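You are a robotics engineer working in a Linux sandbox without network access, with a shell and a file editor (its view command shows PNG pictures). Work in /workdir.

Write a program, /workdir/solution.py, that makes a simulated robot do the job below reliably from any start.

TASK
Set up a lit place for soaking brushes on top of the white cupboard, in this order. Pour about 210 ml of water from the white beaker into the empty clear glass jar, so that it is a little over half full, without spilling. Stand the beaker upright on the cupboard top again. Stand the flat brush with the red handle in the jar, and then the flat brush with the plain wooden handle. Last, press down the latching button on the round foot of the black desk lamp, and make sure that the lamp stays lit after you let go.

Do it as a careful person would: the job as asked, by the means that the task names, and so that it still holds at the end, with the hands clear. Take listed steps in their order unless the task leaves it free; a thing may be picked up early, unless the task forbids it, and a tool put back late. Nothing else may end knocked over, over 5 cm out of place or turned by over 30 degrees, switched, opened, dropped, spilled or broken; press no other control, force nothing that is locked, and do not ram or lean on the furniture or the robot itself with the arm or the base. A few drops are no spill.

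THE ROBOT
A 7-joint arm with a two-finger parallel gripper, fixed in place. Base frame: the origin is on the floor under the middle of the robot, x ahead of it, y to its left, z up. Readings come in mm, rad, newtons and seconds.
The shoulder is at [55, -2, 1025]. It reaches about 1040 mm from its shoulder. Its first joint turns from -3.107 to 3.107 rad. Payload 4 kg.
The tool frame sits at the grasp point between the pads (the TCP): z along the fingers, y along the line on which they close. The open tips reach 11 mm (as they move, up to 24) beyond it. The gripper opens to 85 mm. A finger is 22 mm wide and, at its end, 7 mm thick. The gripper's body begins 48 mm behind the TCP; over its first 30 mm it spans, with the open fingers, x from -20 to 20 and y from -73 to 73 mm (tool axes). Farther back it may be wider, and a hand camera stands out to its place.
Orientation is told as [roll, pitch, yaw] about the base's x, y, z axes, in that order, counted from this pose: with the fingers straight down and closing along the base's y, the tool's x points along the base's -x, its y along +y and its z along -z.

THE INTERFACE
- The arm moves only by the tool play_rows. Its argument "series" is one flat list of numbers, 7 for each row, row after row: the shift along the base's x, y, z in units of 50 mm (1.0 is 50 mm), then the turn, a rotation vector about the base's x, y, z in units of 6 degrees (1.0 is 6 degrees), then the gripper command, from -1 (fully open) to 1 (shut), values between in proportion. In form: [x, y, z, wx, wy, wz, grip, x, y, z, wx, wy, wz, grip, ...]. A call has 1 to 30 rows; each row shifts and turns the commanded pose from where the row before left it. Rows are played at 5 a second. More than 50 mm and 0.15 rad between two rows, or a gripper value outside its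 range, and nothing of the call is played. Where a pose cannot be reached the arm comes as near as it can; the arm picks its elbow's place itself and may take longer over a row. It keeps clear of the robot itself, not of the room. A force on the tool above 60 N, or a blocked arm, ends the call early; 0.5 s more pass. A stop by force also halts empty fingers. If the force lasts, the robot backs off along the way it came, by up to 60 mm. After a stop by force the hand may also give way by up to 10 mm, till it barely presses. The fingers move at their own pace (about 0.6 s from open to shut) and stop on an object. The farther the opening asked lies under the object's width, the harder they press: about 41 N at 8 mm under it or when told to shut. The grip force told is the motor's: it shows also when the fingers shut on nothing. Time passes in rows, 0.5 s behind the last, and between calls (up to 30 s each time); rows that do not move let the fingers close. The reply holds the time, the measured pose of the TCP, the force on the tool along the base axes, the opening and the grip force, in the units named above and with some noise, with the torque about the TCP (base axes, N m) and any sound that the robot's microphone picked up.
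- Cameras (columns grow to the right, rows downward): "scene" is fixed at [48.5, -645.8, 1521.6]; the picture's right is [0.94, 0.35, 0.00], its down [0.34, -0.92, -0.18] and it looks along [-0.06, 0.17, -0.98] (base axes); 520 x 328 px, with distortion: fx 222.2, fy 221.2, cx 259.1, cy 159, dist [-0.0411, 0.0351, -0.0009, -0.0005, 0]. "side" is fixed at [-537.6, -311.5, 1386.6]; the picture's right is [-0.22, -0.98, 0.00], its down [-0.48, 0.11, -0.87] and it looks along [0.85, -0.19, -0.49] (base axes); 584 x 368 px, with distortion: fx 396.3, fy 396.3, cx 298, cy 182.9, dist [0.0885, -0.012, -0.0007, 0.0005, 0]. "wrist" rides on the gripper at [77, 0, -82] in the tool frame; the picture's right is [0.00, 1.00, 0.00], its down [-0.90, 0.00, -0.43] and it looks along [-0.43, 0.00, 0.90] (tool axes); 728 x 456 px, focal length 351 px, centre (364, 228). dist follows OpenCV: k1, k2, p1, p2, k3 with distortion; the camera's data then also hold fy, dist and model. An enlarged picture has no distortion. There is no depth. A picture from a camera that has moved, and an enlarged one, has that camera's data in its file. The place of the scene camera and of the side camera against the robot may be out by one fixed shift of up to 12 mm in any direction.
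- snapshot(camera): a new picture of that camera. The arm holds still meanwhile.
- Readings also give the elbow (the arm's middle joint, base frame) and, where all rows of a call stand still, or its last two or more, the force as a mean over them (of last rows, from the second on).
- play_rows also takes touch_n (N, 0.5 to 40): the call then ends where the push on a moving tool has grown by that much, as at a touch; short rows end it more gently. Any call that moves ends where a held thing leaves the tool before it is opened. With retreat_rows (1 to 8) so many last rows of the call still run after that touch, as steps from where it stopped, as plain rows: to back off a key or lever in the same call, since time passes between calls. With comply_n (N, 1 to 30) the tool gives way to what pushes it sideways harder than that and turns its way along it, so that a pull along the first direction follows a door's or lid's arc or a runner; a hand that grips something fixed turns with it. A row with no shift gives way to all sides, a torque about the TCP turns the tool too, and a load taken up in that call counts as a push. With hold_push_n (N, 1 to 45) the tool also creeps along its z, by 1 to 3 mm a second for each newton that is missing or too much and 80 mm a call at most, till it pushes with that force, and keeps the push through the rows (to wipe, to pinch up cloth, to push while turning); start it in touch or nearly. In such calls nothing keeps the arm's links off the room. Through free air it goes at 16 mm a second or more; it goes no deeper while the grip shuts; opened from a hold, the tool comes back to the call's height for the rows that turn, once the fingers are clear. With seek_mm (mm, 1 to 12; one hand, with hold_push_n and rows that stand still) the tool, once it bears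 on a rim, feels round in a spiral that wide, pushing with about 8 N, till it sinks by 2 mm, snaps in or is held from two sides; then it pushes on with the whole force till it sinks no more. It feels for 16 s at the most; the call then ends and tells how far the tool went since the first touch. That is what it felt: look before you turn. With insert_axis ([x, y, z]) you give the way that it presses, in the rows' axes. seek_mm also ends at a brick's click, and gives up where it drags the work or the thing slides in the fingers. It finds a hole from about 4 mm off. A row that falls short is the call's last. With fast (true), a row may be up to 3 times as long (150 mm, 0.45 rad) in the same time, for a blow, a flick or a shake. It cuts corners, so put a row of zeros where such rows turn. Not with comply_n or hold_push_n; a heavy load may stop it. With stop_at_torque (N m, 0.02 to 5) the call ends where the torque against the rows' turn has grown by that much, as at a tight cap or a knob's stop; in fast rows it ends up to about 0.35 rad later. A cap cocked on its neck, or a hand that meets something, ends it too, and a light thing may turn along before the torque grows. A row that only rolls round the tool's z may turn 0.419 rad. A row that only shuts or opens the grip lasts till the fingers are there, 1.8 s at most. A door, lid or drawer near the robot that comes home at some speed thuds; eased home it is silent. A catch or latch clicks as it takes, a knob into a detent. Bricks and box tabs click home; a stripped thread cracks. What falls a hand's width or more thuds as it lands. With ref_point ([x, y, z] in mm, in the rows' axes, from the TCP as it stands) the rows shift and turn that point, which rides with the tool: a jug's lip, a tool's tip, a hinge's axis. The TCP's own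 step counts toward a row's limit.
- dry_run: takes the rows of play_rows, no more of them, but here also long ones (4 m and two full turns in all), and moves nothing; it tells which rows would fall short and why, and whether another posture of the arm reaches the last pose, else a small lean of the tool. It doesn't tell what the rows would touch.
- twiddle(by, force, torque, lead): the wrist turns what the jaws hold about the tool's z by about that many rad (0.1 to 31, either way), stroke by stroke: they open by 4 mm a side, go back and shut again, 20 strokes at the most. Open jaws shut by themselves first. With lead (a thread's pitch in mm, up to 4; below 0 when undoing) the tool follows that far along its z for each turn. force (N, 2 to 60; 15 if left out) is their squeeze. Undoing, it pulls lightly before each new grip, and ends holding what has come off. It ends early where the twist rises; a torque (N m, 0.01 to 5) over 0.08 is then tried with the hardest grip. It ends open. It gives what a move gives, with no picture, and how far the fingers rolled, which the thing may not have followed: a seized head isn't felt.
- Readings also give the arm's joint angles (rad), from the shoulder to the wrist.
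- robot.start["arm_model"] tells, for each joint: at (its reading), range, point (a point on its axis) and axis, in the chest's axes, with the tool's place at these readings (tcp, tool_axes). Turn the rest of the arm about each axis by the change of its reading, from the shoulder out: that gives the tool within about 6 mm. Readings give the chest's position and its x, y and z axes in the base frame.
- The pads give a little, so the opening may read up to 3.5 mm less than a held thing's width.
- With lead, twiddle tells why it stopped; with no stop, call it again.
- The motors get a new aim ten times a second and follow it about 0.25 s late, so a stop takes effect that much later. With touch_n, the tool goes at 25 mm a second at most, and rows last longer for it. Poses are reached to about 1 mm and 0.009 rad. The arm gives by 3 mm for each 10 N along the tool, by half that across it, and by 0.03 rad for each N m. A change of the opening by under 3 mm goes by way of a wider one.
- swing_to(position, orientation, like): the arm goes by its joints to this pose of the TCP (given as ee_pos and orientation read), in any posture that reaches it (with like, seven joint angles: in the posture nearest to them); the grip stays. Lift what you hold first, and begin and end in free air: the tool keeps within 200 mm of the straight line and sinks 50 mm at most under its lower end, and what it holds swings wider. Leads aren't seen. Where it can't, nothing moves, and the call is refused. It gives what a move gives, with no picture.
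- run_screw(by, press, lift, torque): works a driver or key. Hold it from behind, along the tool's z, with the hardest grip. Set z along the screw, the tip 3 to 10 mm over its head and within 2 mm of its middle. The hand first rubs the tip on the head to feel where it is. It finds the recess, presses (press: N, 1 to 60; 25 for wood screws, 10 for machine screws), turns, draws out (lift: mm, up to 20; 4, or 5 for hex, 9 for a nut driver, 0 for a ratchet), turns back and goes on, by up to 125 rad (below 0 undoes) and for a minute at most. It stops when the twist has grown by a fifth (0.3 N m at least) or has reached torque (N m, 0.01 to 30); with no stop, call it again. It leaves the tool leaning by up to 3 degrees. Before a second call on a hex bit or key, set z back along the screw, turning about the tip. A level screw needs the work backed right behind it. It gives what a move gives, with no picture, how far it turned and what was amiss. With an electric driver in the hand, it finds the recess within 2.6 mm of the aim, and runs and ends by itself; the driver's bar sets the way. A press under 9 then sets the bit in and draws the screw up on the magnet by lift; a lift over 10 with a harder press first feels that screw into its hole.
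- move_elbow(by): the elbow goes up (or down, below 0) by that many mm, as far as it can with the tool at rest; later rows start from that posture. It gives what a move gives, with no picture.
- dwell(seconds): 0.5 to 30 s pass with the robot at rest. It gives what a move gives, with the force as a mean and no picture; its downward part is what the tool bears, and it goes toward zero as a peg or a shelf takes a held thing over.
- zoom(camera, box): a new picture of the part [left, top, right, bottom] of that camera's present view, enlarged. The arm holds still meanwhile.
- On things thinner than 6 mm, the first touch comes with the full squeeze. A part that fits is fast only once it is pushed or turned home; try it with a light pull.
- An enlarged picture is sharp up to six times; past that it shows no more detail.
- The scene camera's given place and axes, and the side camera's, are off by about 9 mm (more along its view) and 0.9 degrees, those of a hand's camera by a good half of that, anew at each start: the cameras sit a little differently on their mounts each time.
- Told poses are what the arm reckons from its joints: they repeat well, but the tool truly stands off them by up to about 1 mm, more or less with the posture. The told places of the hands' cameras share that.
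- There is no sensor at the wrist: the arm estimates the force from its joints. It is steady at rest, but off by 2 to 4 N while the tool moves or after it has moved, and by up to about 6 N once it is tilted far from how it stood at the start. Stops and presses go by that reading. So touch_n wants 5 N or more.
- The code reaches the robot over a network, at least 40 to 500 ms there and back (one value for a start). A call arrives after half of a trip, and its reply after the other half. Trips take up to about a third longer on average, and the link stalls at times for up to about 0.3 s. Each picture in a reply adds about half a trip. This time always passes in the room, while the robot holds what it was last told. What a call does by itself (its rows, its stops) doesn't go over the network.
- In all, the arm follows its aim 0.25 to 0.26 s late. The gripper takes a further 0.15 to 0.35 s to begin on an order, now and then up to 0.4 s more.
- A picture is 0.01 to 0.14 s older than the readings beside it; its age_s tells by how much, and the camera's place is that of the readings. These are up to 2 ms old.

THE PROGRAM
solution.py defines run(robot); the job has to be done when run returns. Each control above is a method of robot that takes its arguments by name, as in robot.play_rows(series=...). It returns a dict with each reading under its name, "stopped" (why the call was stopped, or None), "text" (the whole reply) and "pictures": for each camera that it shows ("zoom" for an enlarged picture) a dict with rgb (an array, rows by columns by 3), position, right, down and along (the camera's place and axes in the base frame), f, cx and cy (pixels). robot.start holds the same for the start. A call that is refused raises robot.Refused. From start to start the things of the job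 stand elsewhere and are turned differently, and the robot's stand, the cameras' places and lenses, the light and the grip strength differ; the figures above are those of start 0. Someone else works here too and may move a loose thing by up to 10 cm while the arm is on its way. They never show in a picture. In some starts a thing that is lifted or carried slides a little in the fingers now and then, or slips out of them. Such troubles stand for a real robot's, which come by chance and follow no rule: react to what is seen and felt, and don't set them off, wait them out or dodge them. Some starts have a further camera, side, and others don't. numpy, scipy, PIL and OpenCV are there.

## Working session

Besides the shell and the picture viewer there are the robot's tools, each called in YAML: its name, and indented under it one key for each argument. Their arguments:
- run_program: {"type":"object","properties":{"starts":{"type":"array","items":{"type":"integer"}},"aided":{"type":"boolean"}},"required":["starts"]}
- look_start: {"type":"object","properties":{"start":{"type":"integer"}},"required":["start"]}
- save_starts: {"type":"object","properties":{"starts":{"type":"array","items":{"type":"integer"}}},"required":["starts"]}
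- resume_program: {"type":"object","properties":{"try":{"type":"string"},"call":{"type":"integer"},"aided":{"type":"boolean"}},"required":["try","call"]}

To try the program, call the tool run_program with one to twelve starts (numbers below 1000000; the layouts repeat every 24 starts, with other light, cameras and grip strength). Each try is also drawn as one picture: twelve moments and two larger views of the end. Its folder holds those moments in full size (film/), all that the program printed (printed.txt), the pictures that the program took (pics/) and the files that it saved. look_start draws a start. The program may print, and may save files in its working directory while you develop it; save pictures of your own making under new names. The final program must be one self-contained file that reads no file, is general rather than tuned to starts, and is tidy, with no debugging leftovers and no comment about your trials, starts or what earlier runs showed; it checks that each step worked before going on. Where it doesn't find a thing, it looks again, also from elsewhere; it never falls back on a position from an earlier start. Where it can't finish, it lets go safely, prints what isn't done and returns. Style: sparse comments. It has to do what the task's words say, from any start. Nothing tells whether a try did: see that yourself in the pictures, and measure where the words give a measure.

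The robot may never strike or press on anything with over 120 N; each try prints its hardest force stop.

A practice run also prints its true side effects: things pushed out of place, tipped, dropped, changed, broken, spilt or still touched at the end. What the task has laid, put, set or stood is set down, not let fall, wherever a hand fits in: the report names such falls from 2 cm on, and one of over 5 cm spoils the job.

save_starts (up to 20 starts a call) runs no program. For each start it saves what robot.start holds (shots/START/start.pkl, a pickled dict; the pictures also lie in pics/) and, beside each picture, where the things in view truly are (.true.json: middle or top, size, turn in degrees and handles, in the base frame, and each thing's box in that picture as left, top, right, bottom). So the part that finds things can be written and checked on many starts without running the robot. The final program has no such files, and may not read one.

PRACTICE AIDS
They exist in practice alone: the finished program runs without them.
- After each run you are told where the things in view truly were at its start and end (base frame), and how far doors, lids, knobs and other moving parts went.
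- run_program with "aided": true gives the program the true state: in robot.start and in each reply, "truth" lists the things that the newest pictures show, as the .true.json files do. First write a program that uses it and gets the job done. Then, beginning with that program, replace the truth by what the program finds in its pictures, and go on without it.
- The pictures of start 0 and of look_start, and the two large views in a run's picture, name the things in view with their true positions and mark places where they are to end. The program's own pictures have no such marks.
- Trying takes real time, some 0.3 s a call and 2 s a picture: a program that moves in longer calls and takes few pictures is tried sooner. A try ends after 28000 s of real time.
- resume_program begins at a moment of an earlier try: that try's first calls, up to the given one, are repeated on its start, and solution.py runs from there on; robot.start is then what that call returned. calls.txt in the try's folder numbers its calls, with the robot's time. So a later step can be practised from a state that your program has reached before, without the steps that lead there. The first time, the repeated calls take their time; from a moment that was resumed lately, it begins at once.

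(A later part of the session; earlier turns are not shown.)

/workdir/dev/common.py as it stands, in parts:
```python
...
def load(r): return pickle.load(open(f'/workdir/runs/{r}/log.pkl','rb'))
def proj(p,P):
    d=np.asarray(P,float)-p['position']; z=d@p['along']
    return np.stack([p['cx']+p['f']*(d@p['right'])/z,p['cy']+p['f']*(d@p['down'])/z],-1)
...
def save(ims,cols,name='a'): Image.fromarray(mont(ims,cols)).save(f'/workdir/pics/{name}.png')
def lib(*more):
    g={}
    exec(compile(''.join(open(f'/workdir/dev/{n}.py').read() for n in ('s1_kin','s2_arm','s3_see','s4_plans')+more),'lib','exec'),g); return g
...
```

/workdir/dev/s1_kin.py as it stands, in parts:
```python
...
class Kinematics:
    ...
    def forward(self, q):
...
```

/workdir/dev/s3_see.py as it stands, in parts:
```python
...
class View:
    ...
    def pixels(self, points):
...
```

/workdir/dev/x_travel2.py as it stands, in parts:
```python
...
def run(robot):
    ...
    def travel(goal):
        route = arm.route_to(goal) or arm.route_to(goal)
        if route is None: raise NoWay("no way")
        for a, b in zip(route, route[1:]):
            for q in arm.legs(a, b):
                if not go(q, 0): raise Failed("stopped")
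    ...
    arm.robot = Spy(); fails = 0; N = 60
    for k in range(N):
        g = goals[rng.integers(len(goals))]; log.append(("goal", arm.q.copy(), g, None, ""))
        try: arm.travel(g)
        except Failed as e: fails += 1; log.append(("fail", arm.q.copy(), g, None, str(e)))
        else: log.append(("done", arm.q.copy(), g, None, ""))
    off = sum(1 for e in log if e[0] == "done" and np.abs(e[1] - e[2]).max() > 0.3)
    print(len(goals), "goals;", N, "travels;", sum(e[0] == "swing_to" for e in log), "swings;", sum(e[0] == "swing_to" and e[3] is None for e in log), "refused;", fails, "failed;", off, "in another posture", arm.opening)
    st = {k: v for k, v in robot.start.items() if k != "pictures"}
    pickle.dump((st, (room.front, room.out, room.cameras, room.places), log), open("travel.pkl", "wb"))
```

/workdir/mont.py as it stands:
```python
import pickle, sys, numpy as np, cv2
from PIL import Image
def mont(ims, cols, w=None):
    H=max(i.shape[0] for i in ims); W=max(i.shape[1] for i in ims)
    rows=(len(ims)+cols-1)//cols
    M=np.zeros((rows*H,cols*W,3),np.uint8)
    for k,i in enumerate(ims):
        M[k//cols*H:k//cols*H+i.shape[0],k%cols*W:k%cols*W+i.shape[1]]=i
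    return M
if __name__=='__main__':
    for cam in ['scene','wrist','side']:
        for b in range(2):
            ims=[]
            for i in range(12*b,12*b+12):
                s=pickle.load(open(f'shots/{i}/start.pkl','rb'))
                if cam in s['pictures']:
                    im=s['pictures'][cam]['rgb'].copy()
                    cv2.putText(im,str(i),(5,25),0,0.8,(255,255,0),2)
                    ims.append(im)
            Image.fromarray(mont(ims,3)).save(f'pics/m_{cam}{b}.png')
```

run_program:
  starts: [199,150,163,174]
  aided: true

```text
start 199: the program ran to its end; ended at 1029 s after 628 calls; force stops 0; side effects: flat brush is still touched; picture: runs/047_start199/film.png
truly, at the start (base frame, mm): white beaker middle [228.0, -372.0, 860.0], turned -3.0 degrees; water jar middle [335.0, -453.0, 847.0], turned 13.0 degrees; supply cupboard top top [494.0, -140.0, 800.0], turned -135.0 degrees; red flat brush middle [590.0, -141.0, 805.0], turned 129.0 degrees; water jar top [335.0, -453.0, 805.0], turned 13.0 degrees; wooden paste brush middle [482.0, -255.0, 806.0], turned 125.0 degrees; desk lamp switch middle [680.0, -38.0, 822.0], slid to -0.0 (shut 0.0, open 2.0); paint rag middle [360.0, -183.0, 801.0], its own corners [[214.0, -184.0, 801.0], [351.0, -323.0, 801.0], [492.0, -186.0, 802.0], [356.0, -47.0, 802.0]], 100% lying open
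truly, at the end (base frame, mm): white beaker middle [228.0, -372.0, 860.0], turned -3.0 degrees; water jar middle [335.0, -453.0, 847.0], turned 13.0 degrees; supply cupboard top top [494.0, -140.0, 800.0], turned -135.0 degrees; red flat brush middle [356.0, -454.0, 1043.0], turned 180.0 degrees; water jar top [335.0, -453.0, 805.0], turned 13.0 degrees; wooden paste brush middle [482.0, -255.0, 806.0], turned 125.0 degrees; desk lamp switch middle [680.0, -38.0, 822.0], slid to -0.0 (shut 0.0, open 2.0); paint rag middle [360.0, -183.0, 801.0], its own corners [[214.0, -184.0, 801.0], [351.0, -323.0, 801.0], [492.0, -186.0, 802.0], [356.0, -47.0, 802.0]], 100% lying open
truly, parts that move: desk lamp switch slides from 0 (shut) to 2 (open) mm: -0 at the start, -0 to -0 on the way, -0 at the end; left supply cupboard door turns from 0 (shut) to 108 (open) degrees: 0 at the start, 0 to 0 on the way, 0 at the end; right supply cupboard door turns from 0 (shut) to 108 (open) degrees: 0 at the start, 0 to 0 on the way, 0 at the end
29 goals; 60 travels; 486 swings; 249 refused; 0 failed; 1 in another posture 9.6

start 150: the program ran to its end; ended at 645 s after 239 calls; force stops 0; side effects: water jar tipped; water jar was pushed out of place; picture: runs/047_start150/film.png
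truly, at the start (base frame, mm): white beaker middle [392.0, -418.0, 860.0], turned -11.0 degrees; water jar middle [538.0, -529.0, 847.0], turned 51.0 degrees; supply cupboard top top [635.0, -210.0, 800.0], turned -135.0 degrees; red flat brush middle [608.0, -85.0, 805.0], turned -45.0 degrees; water jar top [538.0, -529.0, 805.0], turned 51.0 degrees; wooden paste brush middle [578.0, -125.0, 805.0], turned 137.0 degrees
truly, at the end (base frame, mm): white beaker middle [392.0, -418.0, 860.0], turned -11.0 degrees; water jar middle [609.0, -463.0, 838.0], turned 132.0 degrees; supply cupboard top top [635.0, -210.0, 800.0], turned -135.0 degrees; red flat brush middle [465.0, -409.0, 805.0], turned -91.0 degrees; water jar top [578.0, -492.0, 838.0], turned 132.0 degrees; wooden paste brush middle [578.0, -125.0, 805.0], turned 137.0 degrees; paint rag middle [502.0, -254.0, 801.0], its own corners [[356.0, -255.0, 801.0], [493.0, -393.0, 801.0], [634.0, -256.0, 802.0], [498.0, -118.0, 802.0]], 100% lying open; desk lamp middle [803.0, -25.0, 1028.0], turned -135.0 degrees; left supply cupboard door middle [626.0, 80.0, 541.0], turned to 0.0 degrees (shut 0.0, open 108.0)
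truly, parts that move: desk lamp switch slides from 0 (shut) to 2 (open) mm: -0 at the start, -0 to -0 on the way, -0 at the end; left supply cupboard door turns from 0 (shut) to 108 (open) degrees: 0 at the start, 0 to 0 on the way, 0 at the end; right supply cupboard door turns from 0 (shut) to 108 (open) degrees: 0 at the start, 0 to 0 on the way, 0 at the end
35 goals; 60 travels; 208 swings; 30 refused; 2 failed; 0 in another posture 0.0

start 163: the program ran to its end; ended at 758 s after 322 calls; force stops 0; side effects: flat brush is still touched; picture: runs/047_start163/film.png
truly, at the start (base frame, mm): white beaker middle [-1.0, -381.0, 860.0], turned 141.0 degrees; water jar middle [88.0, -641.0, 847.0], turned -95.0 degrees; supply cupboard top top [350.0, -498.0, 800.0], turned 180.0 degrees; red flat brush middle [427.0, -535.0, 805.0], turned 98.0 degrees; water jar top [88.0, -641.0, 805.0], turned -95.0 degrees; wooden paste brush middle [323.0, -582.0, 805.0], turned -107.0 degrees; desk lamp switch middle [553.0, -558.0, 822.0], slid to -0.0 (shut 0.0, open 2.0); paint rag middle [225.0, -434.0, 801.0], its own corners [[121.0, -332.0, 801.0], [120.0, -527.0, 801.0], [316.0, -529.0, 802.0], [318.0, -335.0, 802.0]], 100% lying open
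truly, at the end (base frame, mm): white beaker middle [-1.0, -381.0, 860.0], turned 141.0 degrees; water jar middle [88.0, -641.0, 847.0], turned -95.0 degrees; supply cupboard top top [350.0, -498.0, 800.0], turned 180.0 degrees; red flat brush middle [-33.0, -540.0, 1032.0], turned 173.0 degrees; water jar top [88.0, -641.0, 805.0], turned -95.0 degrees; wooden paste brush middle [323.0, -582.0, 805.0], turned -107.0 degrees; desk lamp switch middle [553.0, -558.0, 822.0], slid to -0.0 (shut 0.0, open 2.0); paint rag middle [225.0, -434.0, 801.0], its own corners [[121.0, -332.0, 801.0], [120.0, -527.0, 801.0], [316.0, -529.0, 802.0], [318.0, -335.0, 802.0]], 100% lying open
truly, parts that move: desk lamp switch slides from 0 (shut) to 2 (open) mm: -0 at the start, -0 to -0 on the way, -0 at the end; left supply cupboard door turns from 0 (shut) to 108 (open) degrees: 0 at the start, 0 to 0 on the way, 0 at the end
Trying again: the red brush has been moved.
Trying again: the arm was stopped on its way.
The red brush has slipped out of the fingers.
33 goals; 60 travels; 263 swings; 52 refused; 0 failed; 0 in another posture 5.5

start 174: the program ran to its end; ended at 850 s after 295 calls; force stops 0; side effects: flat brush is still touched; picture: runs/047_start174/film.png
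truly, at the start (base frame, mm): white beaker middle [392.0, -418.0, 860.0], turned -11.0 degrees; water jar middle [538.0, -529.0, 847.0], turned 51.0 degrees; supply cupboard top top [635.0, -210.0, 800.0], turned -135.0 degrees; red flat brush middle [608.0, -85.0, 805.0], turned -45.0 degrees; water jar top [538.0, -529.0, 805.0], turned 51.0 degrees; wooden paste brush middle [578.0, -125.0, 805.0], turned 137.0 degrees; desk lamp switch middle [821.0, -109.0, 822.0], slid to -0.0 (shut 0.0, open 2.0)
truly, at the end (base frame, mm): white beaker middle [392.0, -418.0, 860.0], turned -11.0 degrees; water jar middle [538.0, -529.0, 847.0], turned 51.0 degrees; supply cupboard top top [635.0, -210.0, 800.0], turned -135.0 degrees; red flat brush middle [585.0, -77.0, 927.0], turned -19.0 degrees; water jar top [538.0, -529.0, 805.0], turned 51.0 degrees; wooden paste brush middle [578.0, -125.0, 805.0], turned 137.0 degrees; desk lamp switch middle [821.0, -109.0, 822.0], slid to -0.0 (shut 0.0, open 2.0); paint rag middle [502.0, -254.0, 801.0], its own corners [[356.0, -255.0, 801.0], [493.0, -393.0, 801.0], [634.0, -256.0, 802.0], [498.0, -118.0, 802.0]], 100% lying open; desk lamp middle [803.0, -25.0, 1028.0], turned -135.0 degrees; left supply cupboard door middle [626.0, 80.0, 541.0], turned to 0.0 degrees (shut 0.0, open 108.0)
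truly, parts that move: desk lamp switch slides from 0 (shut) to 2 (open) mm: -0 at the start, -0 to -0 on the way, -0 at the end; left supply cupboard door turns from 0 (shut) to 108 (open) degrees: 0 at the start, 0 to 0 on the way, 0 at the end; right supply cupboard door turns from 0 (shut) to 108 (open) degrees: 0 at the start, 0 to 0 on the way, 0 at the end
37 goals; 60 travels; 267 swings; 44 refused; 1 failed; 0 in another posture 9.5
```

```bash
cd /workdir/dev; cat > t_travel2.py <<'EOF'
from common import *
import glob,sys
g=lib(); rows=[]
for f in sorted(glob.glob(f'/workdir/runs/{sys.argv[1]}_*/travel.pkl')):
    st,room,log=pickle.load(open(f,'rb')); K=g['Kinematics'](st); name=f.split('/')[-2]
    dev=[]
    for i,e in enumerate(log):
        if e[0]=='swing_to':
            q=np.linspace(e[1],e[2],13); p,R,J,_=K.forward(q)
            ang=np.degrees(g['norm'](g['turn_between'](R[0],R)))
            rows.append((name,i,e[3] is None,np.abs(q[-1]-q[0]).max(),ang[-1],ang.max(),g['norm'](p[-1]-p[0]),p[0,2],p[-1,2],R[0,2,2],R[-1,2,2],R[:,2,2].max(),*q[-1]))
            if e[3] is not None: dev.append(np.abs(e[3]-e[2]).max())
    print(name,'posture deviation pct',np.percentile(dev,[50,90,99,100]), 'n>0.1',sum(d>0.1 for d in dev))
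    for i,e in enumerate(log):
        if e[0]=='fail' or (e[0] in('swing_to','play_rows') and e[3] is not None and e[4]): print('  ',i,e[0],e[1],e[2],e[4])
A=np.array([r[2:] for r in rows],float); ref=A[:,0]>0
for k,n in enumerate('maxdq ang angmax dist z0 z1 toolz0 toolz1 toolzmax q1 q2 q3 q4 q5 q6 q7'.split()):
    print('%8s'%n,'ref',np.percentile(A[ref,k+1],[0,10,50,90,100]),'ok',np.percentile(A[~ref,k+1],[0,10,50,90,100]))
pickle.dump(rows,open('/tmp/rows.pkl','wb'))
EOF
python3 t_travel2.py 047
```

```text
047_start150 posture deviation pct [0.03 0.08 0.15 0.25] n>0.1 10
   61 fail [-0.41  0.78  0.02  1.07  2.77 -1.47  2.06] [-0.46  0.88  0.    0.84 -0.33  1.59 -0.68] no way
   240 swing_to [-0.85  0.07 -0.1   1.64 -1.28 -0.2   0.11] [-0.7599159379025524, 0.10379913603585335, -0.05569787400438212, 1.4964947006844538, -0.923338707739807, 0.11865908686800289, -0.23797404344834766] ['stopped: the held thing left the tool; the commanded pose is now the measured one']
   241 fail [-0.82  0.09 -0.1   1.6  -1.17 -0.12  0.  ] [-0.44  0.75  0.    0.83  0.53  1.46 -1.73] stopped
047_start163 posture deviation pct [0.05 0.13 0.2  0.34] n>0.1 39
047_start174 posture deviation pct [0.03 0.07 0.2  0.23] n>0.1 8
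   273 fail [-0.31  0.93 -0.02  0.71 -0.04  1.71 -0.28] [-1.24  0.85  0.    0.63  2.6  -1.6  -1.36] no way
047_start199 posture deviation pct [0.03 0.08 0.19 0.22] n>0.1 20
   maxdq ref [0.07 0.17 0.63 1.51 3.79] ok [0.   0.27 0.61 1.23 3.61]
     ang ref [  3.3    6.11  24.55  70.24 125.71] ok [  0.13  12.98  35.95  76.67 174.81]
  angmax ref [  3.3    6.14  24.73  70.24 125.71] ok [  0.13  12.98  35.95  76.67 178.7 ]
    dist ref [ 10.63  28.74 106.89 303.42 625.78] ok [  0.72  56.23 177.09 370.01 624.76]
      z0 ref [ 927.02 1111.95 1417.19 1645.13 1804.72] ok [ 875.64  985.41 1160.32 1590.11 1842.59]
      z1 ref [ 875.76 1094.84 1441.14 1645.7  1836.88] ok [ 875.76  980.94 1161.04 1590.31 1843.01]
  toolz0 ref [-0.99 -0.66 -0.06  0.41  0.91] ok [-1.   -0.9  -0.55  0.26  0.98]
  toolz1 ref [-0.99 -0.62  0.03  0.4   0.67] ok [-1.   -0.9  -0.55  0.26  0.98]
toolzmax ref [-0.83 -0.42  0.1   0.5   0.91] ok [-0.98 -0.82 -0.38  0.36  1.  ]
      q1 ref [-2.04 -1.48 -1.13 -0.31  0.38] ok [-2.47 -1.72 -0.7  -0.23  0.94]
      q2 ref [-0.86 -0.57 -0.33  0.27  0.83] ok [-0.76 -0.21  0.24  0.71  0.92]
      q3 ref [-0.5  -0.15 -0.    0.12  0.55] ok [-0.5  -0.14  0.    0.08  0.53]
      q4 ref [0.65 1.35 1.75 2.13 2.36] ok [0.58 0.98 1.52 1.97 2.4 ]
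      q5 ref [-2.54 -1.15  0.8   1.98  2.82] ok [-2.88 -1.59  0.14  2.28  2.93]
      q6 ref [-1.83 -0.99 -0.14  0.64  1.45] ok [-1.88 -1.35  0.02  1.38  1.84]
      q7 ref [-2.48 -1.51 -0.36  1.41  2.55] ok [-2.78 -1.67 -0.11  1.76  2.91]
```

View /workdir/runs/047_start150/film.png

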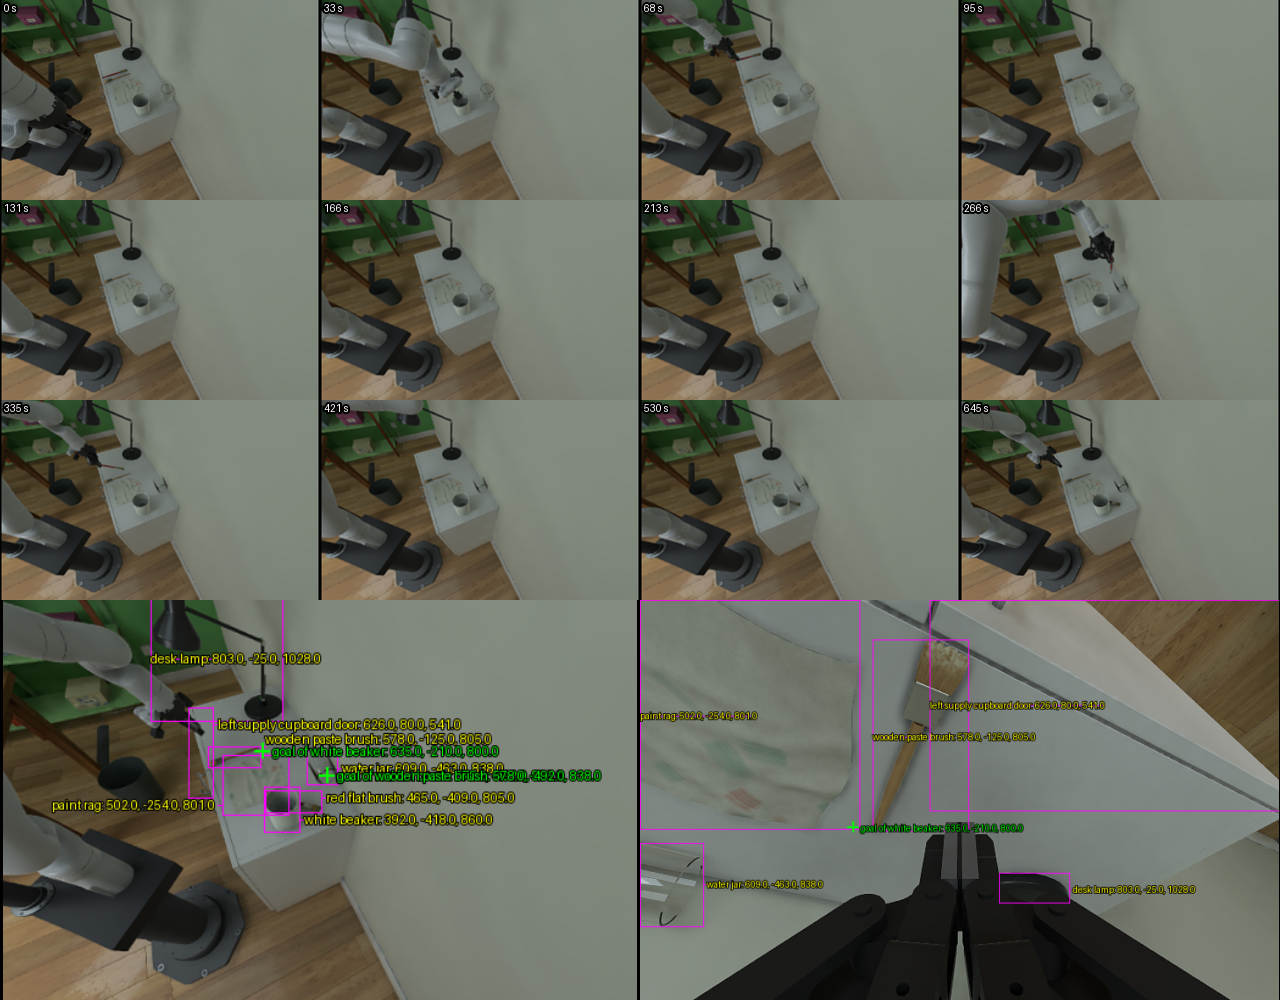

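```bash
cd /workdir/dev; python3 - <<'EOF'
from common import *
import glob,json
ims=[]
for s in (0,1,2,3,5,6,7,9,10,11,12,13,14,15,17,18,19,20,21,22,23,188):
    st=pickle.load(open(f'/workdir/shots/{s}/start.pkl','rb'))
    print(s,{k:np.round(v['position']).tolist() for k,v in st['pictures'].items() if k!='wrist'})
    if 'side' in st['pictures']:
        im=cv2.resize(st['pictures']['side']['rgb'],(480,302)); cv2.putText(im,str(s),(5,20),0,0.7,(255,255,0),2); ims.append(im)
save(ims[:12],4)
EOF
```

```text
0 {'scene': [48.0, -646.0, 1522.0], 'side': [-538.0, -312.0, 1387.0]}
1 {'scene': [68.0, -494.0, 1370.0], 'side': [-206.0, -755.0, 1248.0]}
2 {'scene': [391.0, 632.0, 1372.0], 'side': [-556.0, -538.0, 1304.0]}
3 {'scene': [61.0, -642.0, 1526.0], 'side': [590.0, 743.0, 1155.0]}
5 {'scene': [68.0, -647.0, 1369.0], 'side': [-339.0, -480.0, 1377.0]}
6 {'scene': [67.0, -645.0, 1529.0], 'side': [-40.0, -768.0, 1399.0]}
7 {'scene': [56.0, -633.0, 1369.0], 'side': [-708.0, -583.0, 1344.0]}
9 {'scene': [66.0, -497.0, 1527.0], 'side': [-133.0, -836.0, 1270.0]}
10 {'scene': [225.0, -491.0, 1523.0], 'side': [-438.0, -365.0, 1342.0]}
11 {'scene': [220.0, -493.0, 1522.0], 'side': [-528.0, -152.0, 1333.0]}
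12 {'scene': [57.0, -495.0, 1363.0], 'side': [-808.0, -100.0, 1504.0]}
13 {'scene': [53.0, -485.0, 1366.0], 'side': [-257.0, -614.0, 1398.0]}
14 {'scene': [67.0, -500.0, 1528.0], 'side': [-218.0, -841.0, 1241.0]}
15 {'scene': [220.0, -494.0, 1522.0], 'side': [-540.0, -758.0, 1499.0]}
17 {'scene': [231.0, -490.0, 1366.0], 'side': [-411.0, -953.0, 1401.0]}
18 {'scene': [65.0, -489.0, 1369.0], 'side': [-688.0, -652.0, 1435.0]}
19 {'scene': [56.0, -494.0, 1523.0], 'side': [-614.0, -320.0, 1274.0]}
20 {'scene': [411.0, 632.0, 1373.0], 'side': [-348.0, -636.0, 1288.0]}
21 {'scene': [69.0, -496.0, 1370.0], 'side': [-255.0, -674.0, 1315.0]}
22 {'scene': [224.0, 480.0, 1371.0], 'side': [-154.0, -815.0, 1295.0]}
23 {'scene': [60.0, -489.0, 1526.0], 'side': [-298.0, -1151.0, 1491.0]}
188 {'scene': [403.0, 628.0, 1376.0], 'side': [402.0, 1063.0, 1547.0]}
```

View /workdir/pics/a.png

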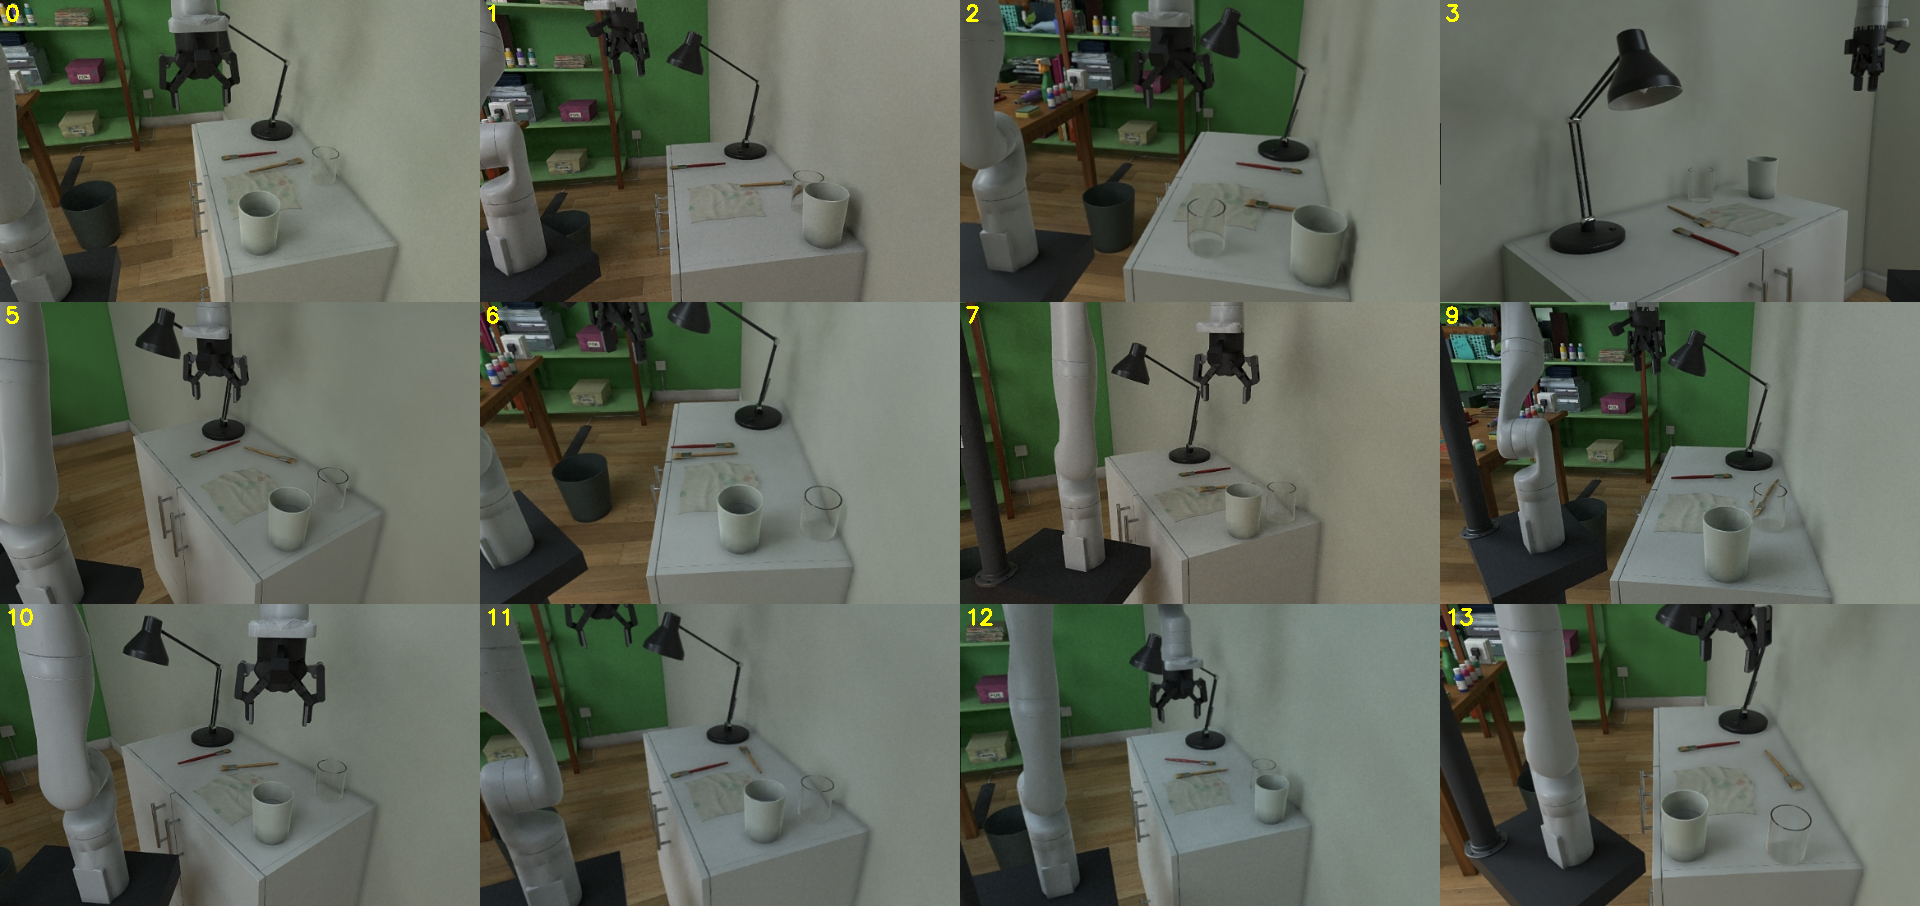

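```bash
cd /workdir/dev; cat > t_travel3.py <<'EOF'
from common import *
import glob,sys
import matplotlib; matplotlib.use('Agg'); import matplotlib.pyplot as plt
g=lib(); fs=sorted(glob.glob(f'/workdir/runs/047_*/travel.pkl')); fig,ax=plt.subplots(3,len(fs),figsize=(18,13))
for c,f in enumerate(fs):
    st,room,log=pickle.load(open(f,'rb')); K=g['Kinematics'](st); ok=[];bad=[]
    for e in log:
        if e[0]=='swing_to':
            if e[3] is not None: ok+=list(np.linspace(e[1],e[3],6))
            elif np.abs(e[1]-e[2]).max()<0.35: bad.append(e[2])
    for Q,col,s in ((ok,'g',3),(bad,'r',14)):
        if not len(Q): continue
        p,R,J,_=K.forward(np.array(Q)); Q=np.array(Q)
        ax[0,c].scatter(p[:,0],p[:,1],c=col,s=s); ax[1,c].scatter(p[:,1],p[:,2],c=col,s=s); ax[2,c].scatter(Q[:,1],Q[:,5],c=col,s=s)
    cam=room[2][0]; ax[0,c].plot(cam[0],cam[1],'b*',ms=15); ax[1,c].plot(cam[1],cam[2],'b*',ms=15); ax[0,c].set_title(f.split('/')[-2])
plt.tight_layout(); plt.savefig('/workdir/pics/a.png',dpi=75)
EOF
python3 t_travel3.py 2>&1 | tail -3
```

```text
    import matplotlib; matplotlib.use('Agg'); import matplotlib.pyplot as plt
    ^^^^^^^^^^^^^^^^^
ModuleNotFoundError: No module named 'matplotlib'
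```

```bash
cd /workdir/dev; cat > t_travel3.py <<'EOF'
from common import *
import glob,sys
g=lib(); fs=sorted(glob.glob(f'/workdir/runs/047_*/travel.pkl')); ims=[]
for c,f in enumerate(fs):
    st,room,log=pickle.load(open(f,'rb')); K=g['Kinematics'](st); ok=[];bad=[]
    for e in log:
        if e[0]=='swing_to':
            if e[3] is not None: ok+=list(np.linspace(e[1],e[3],6))
            elif np.abs(e[1]-e[2]).max()<0.35: bad.append(e[2])
    P=[np.full((380,380,3),255,np.uint8) for _ in range(4)]
    def put(k,xy,col,r):
        for x,y in xy: cv2.circle(P[k],(int(190+x),int(190-y)),r,col,-1)
    for Q,col,s in ((ok,(0,160,0),1),(bad,(255,0,0),3)):
        if not len(Q): continue
        Q=np.array(Q); p,R,J,_=K.forward(Q)
        put(0,p[:,:2]/4.5,col,s); put(1,(p[:,1:]-[0,1300])/4.5,col,s); put(2,np.c_[Q[:,1]*150,Q[:,5]*90],col,s); put(3,J[:,3,:2]/2.5,col,s)
    cam=room[2][0]; put(0,[cam[:2]/4.5,(0,0)],(0,0,255),5); put(1,[(cam[1:]-[0,1300])/4.5],(0,0,255),5); put(3,[(0,0)],(0,0,255),4); put(2,[(0,0)],(0,0,255),4)
    for k,t in enumerate(('tcp xy','tcp yz','q2 q6','elbow xy')): cv2.putText(P[k],f.split('start')[1][:3]+' '+t,(5,18),0,0.55,(0,0,0),1); cv2.rectangle(P[k],(0,0),(379,379),(0,0,0))
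    ims+=P
save(ims,4)
EOF
python3 t_travel3.py 2>&1 | tail -3
```

```text
(no output)
```

View /workdir/pics/a.png

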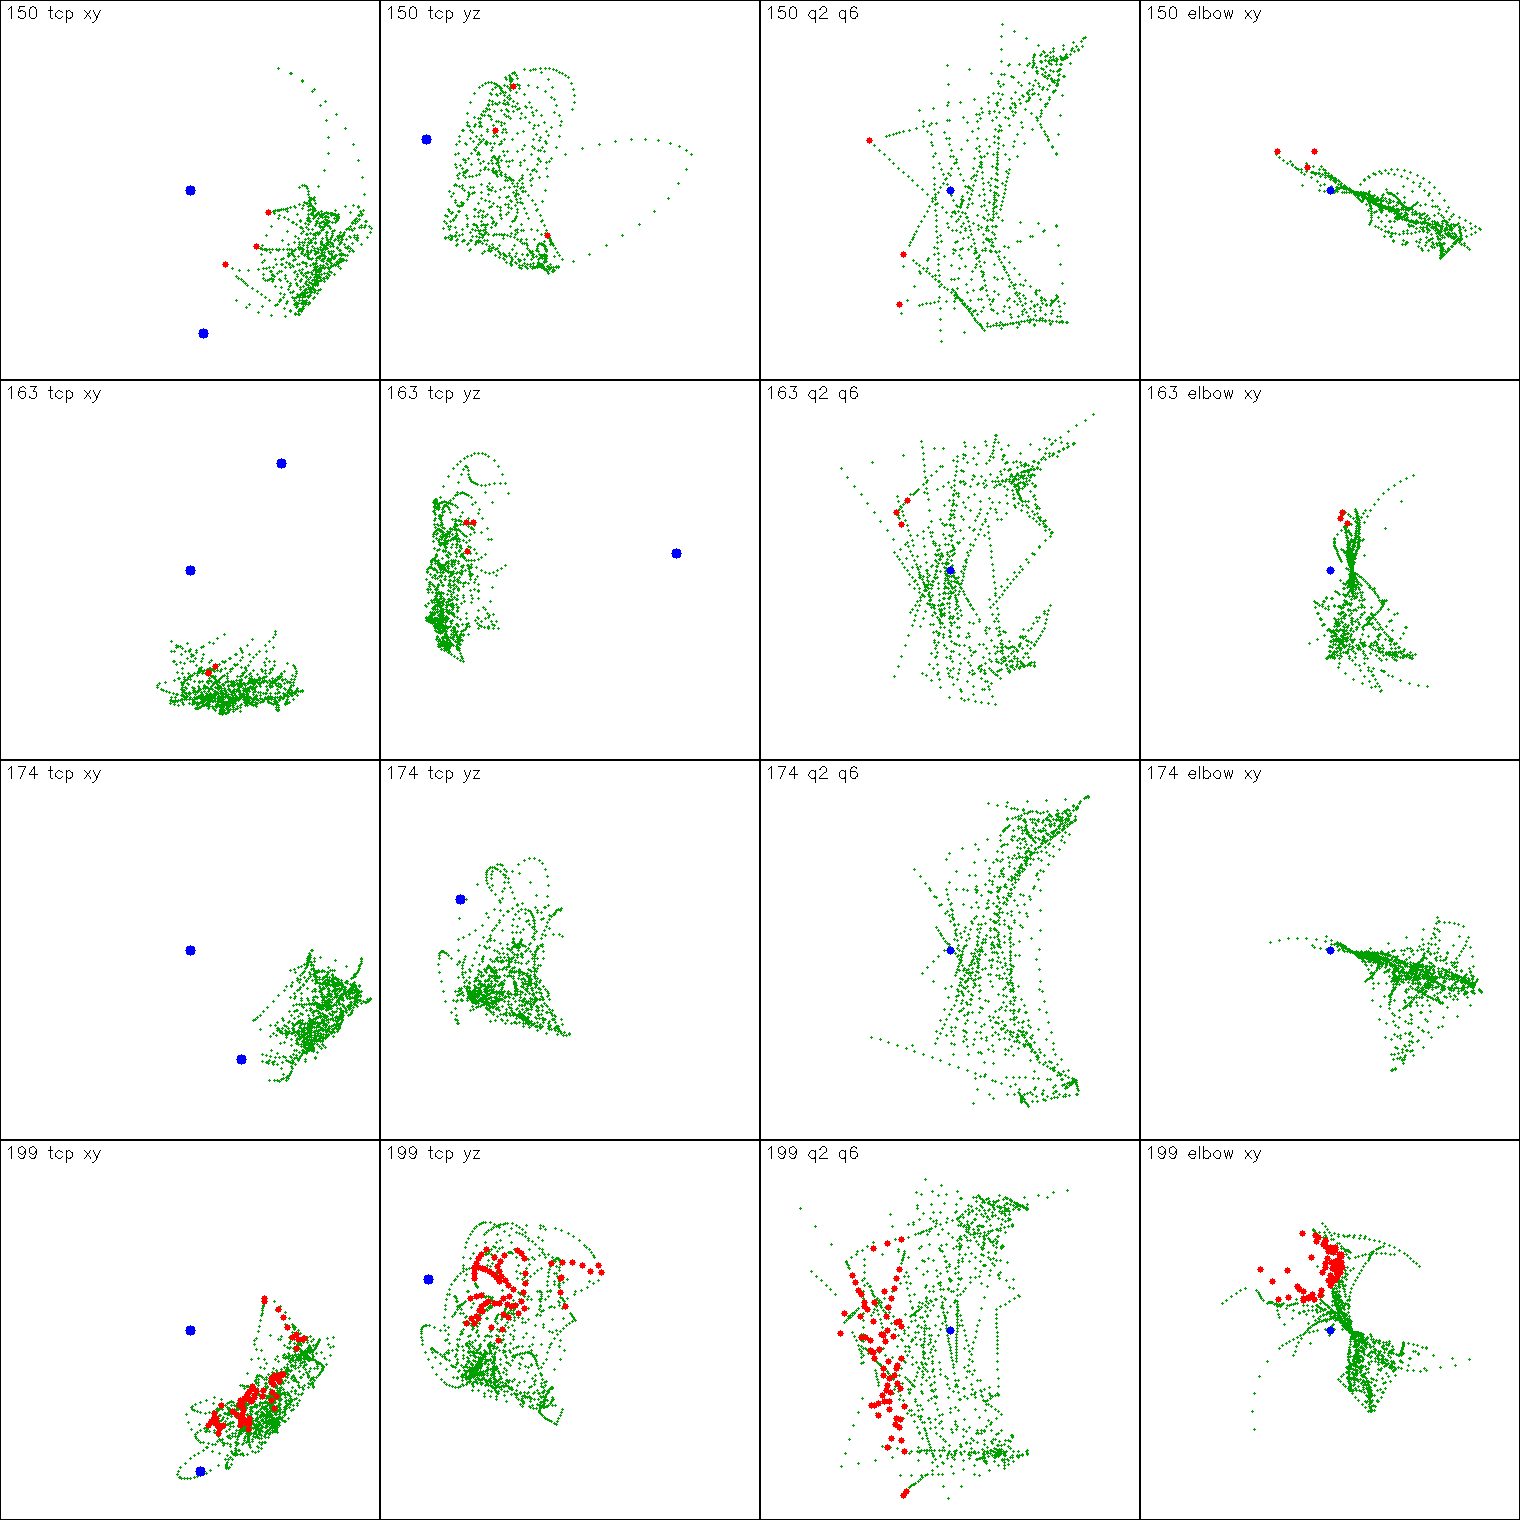

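```bash
cd /workdir/dev; cat > t_mast.py <<'EOF'
from common import *
import glob,sys
g=lib()
for f in sorted(glob.glob(f'/workdir/runs/047_*/travel.pkl')):
    st,room,log=pickle.load(open(f,'rb')); K=g['Kinematics'](st); ok=[];bad=[]
    for e in log:
        if e[0]=='swing_to':
            if e[3] is not None: ok+=[e[3]]
            elif np.abs(e[1]-e[2]).max()<0.35: bad.append(e[2])
    if not bad: continue
    def dist(Q,m):
        J=K.forward(np.array(Q))[2]*[1,1,0]; P=J[:,1,None]+(J[:,3]-J[:,1])[:,None]*np.linspace(0,1,12)[:,None]
        return g['norm'](P-[*m,0]).min(1)
    res=[]
    for mx in range(-200,0,10):
        for my in range(-20,260,10):
            a,b=dist(ok,(mx,my)),dist(bad,(mx,my))
            for r in range(80,180,5): res.append(((a<r).sum()+(b>=r).sum(),mx,my,r))
    res.sort(); print(f.split('/')[-2],len(ok),len(bad),res[:6])
ims=[]
for s in (7,9,13,21,17,19,33,41,46,50,200,205,210,215,220,225,230,235,240,245,250,255,260,265):
    st=pickle.load(open(f'/workdir/shots/{s}/start.pkl','rb'))
    for k,p in st['pictures'].items():
        if k=='wrist': continue
        v=g['View'](p); P=v.pixels(np.array([[-90,150,z] for z in np.linspace(740,1500,20)],float)); im=p['rgb'].copy(); h,w=im.shape[:2]
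        if not (10<P[0,0]<w and 0<P[0,1]<h): continue
        for u in P: cv2.circle(im,tuple(int(x) for x in u),2,(255,0,0),-1)
        im=cv2.resize(im,(450,284)); cv2.putText(im,f'{s} {k}',(5,20),0,0.7,(255,255,0),2); ims.append(im)
save(ims[:16],4)
EOF
python3 t_mast.py
```

```text
047_start150 178 6 [(np.int64(1), -80, 200, 145), (np.int64(1), -80, 210, 155), (np.int64(1), -80, 220, 165), (np.int64(1), -80, 230, 175), (np.int64(1), -70, 140, 85), (np.int64(1), -70, 150, 95)]
047_start163 211 5 [(np.int64(3), -140, 160, 170), (np.int64(3), -140, 170, 175), (np.int64(3), -130, 160, 160), (np.int64(3), -130, 170, 165), (np.int64(3), -130, 180, 170), (np.int64(3), -130, 190, 170)]
047_start199 237 97 [(np.int64(10), -70, 170, 100), (np.int64(11), -80, 180, 110), (np.int64(12), -90, 200, 130), (np.int64(12), -80, 180, 115), (np.int64(12), -80, 190, 120), (np.int64(12), -70, 180, 105)]
```

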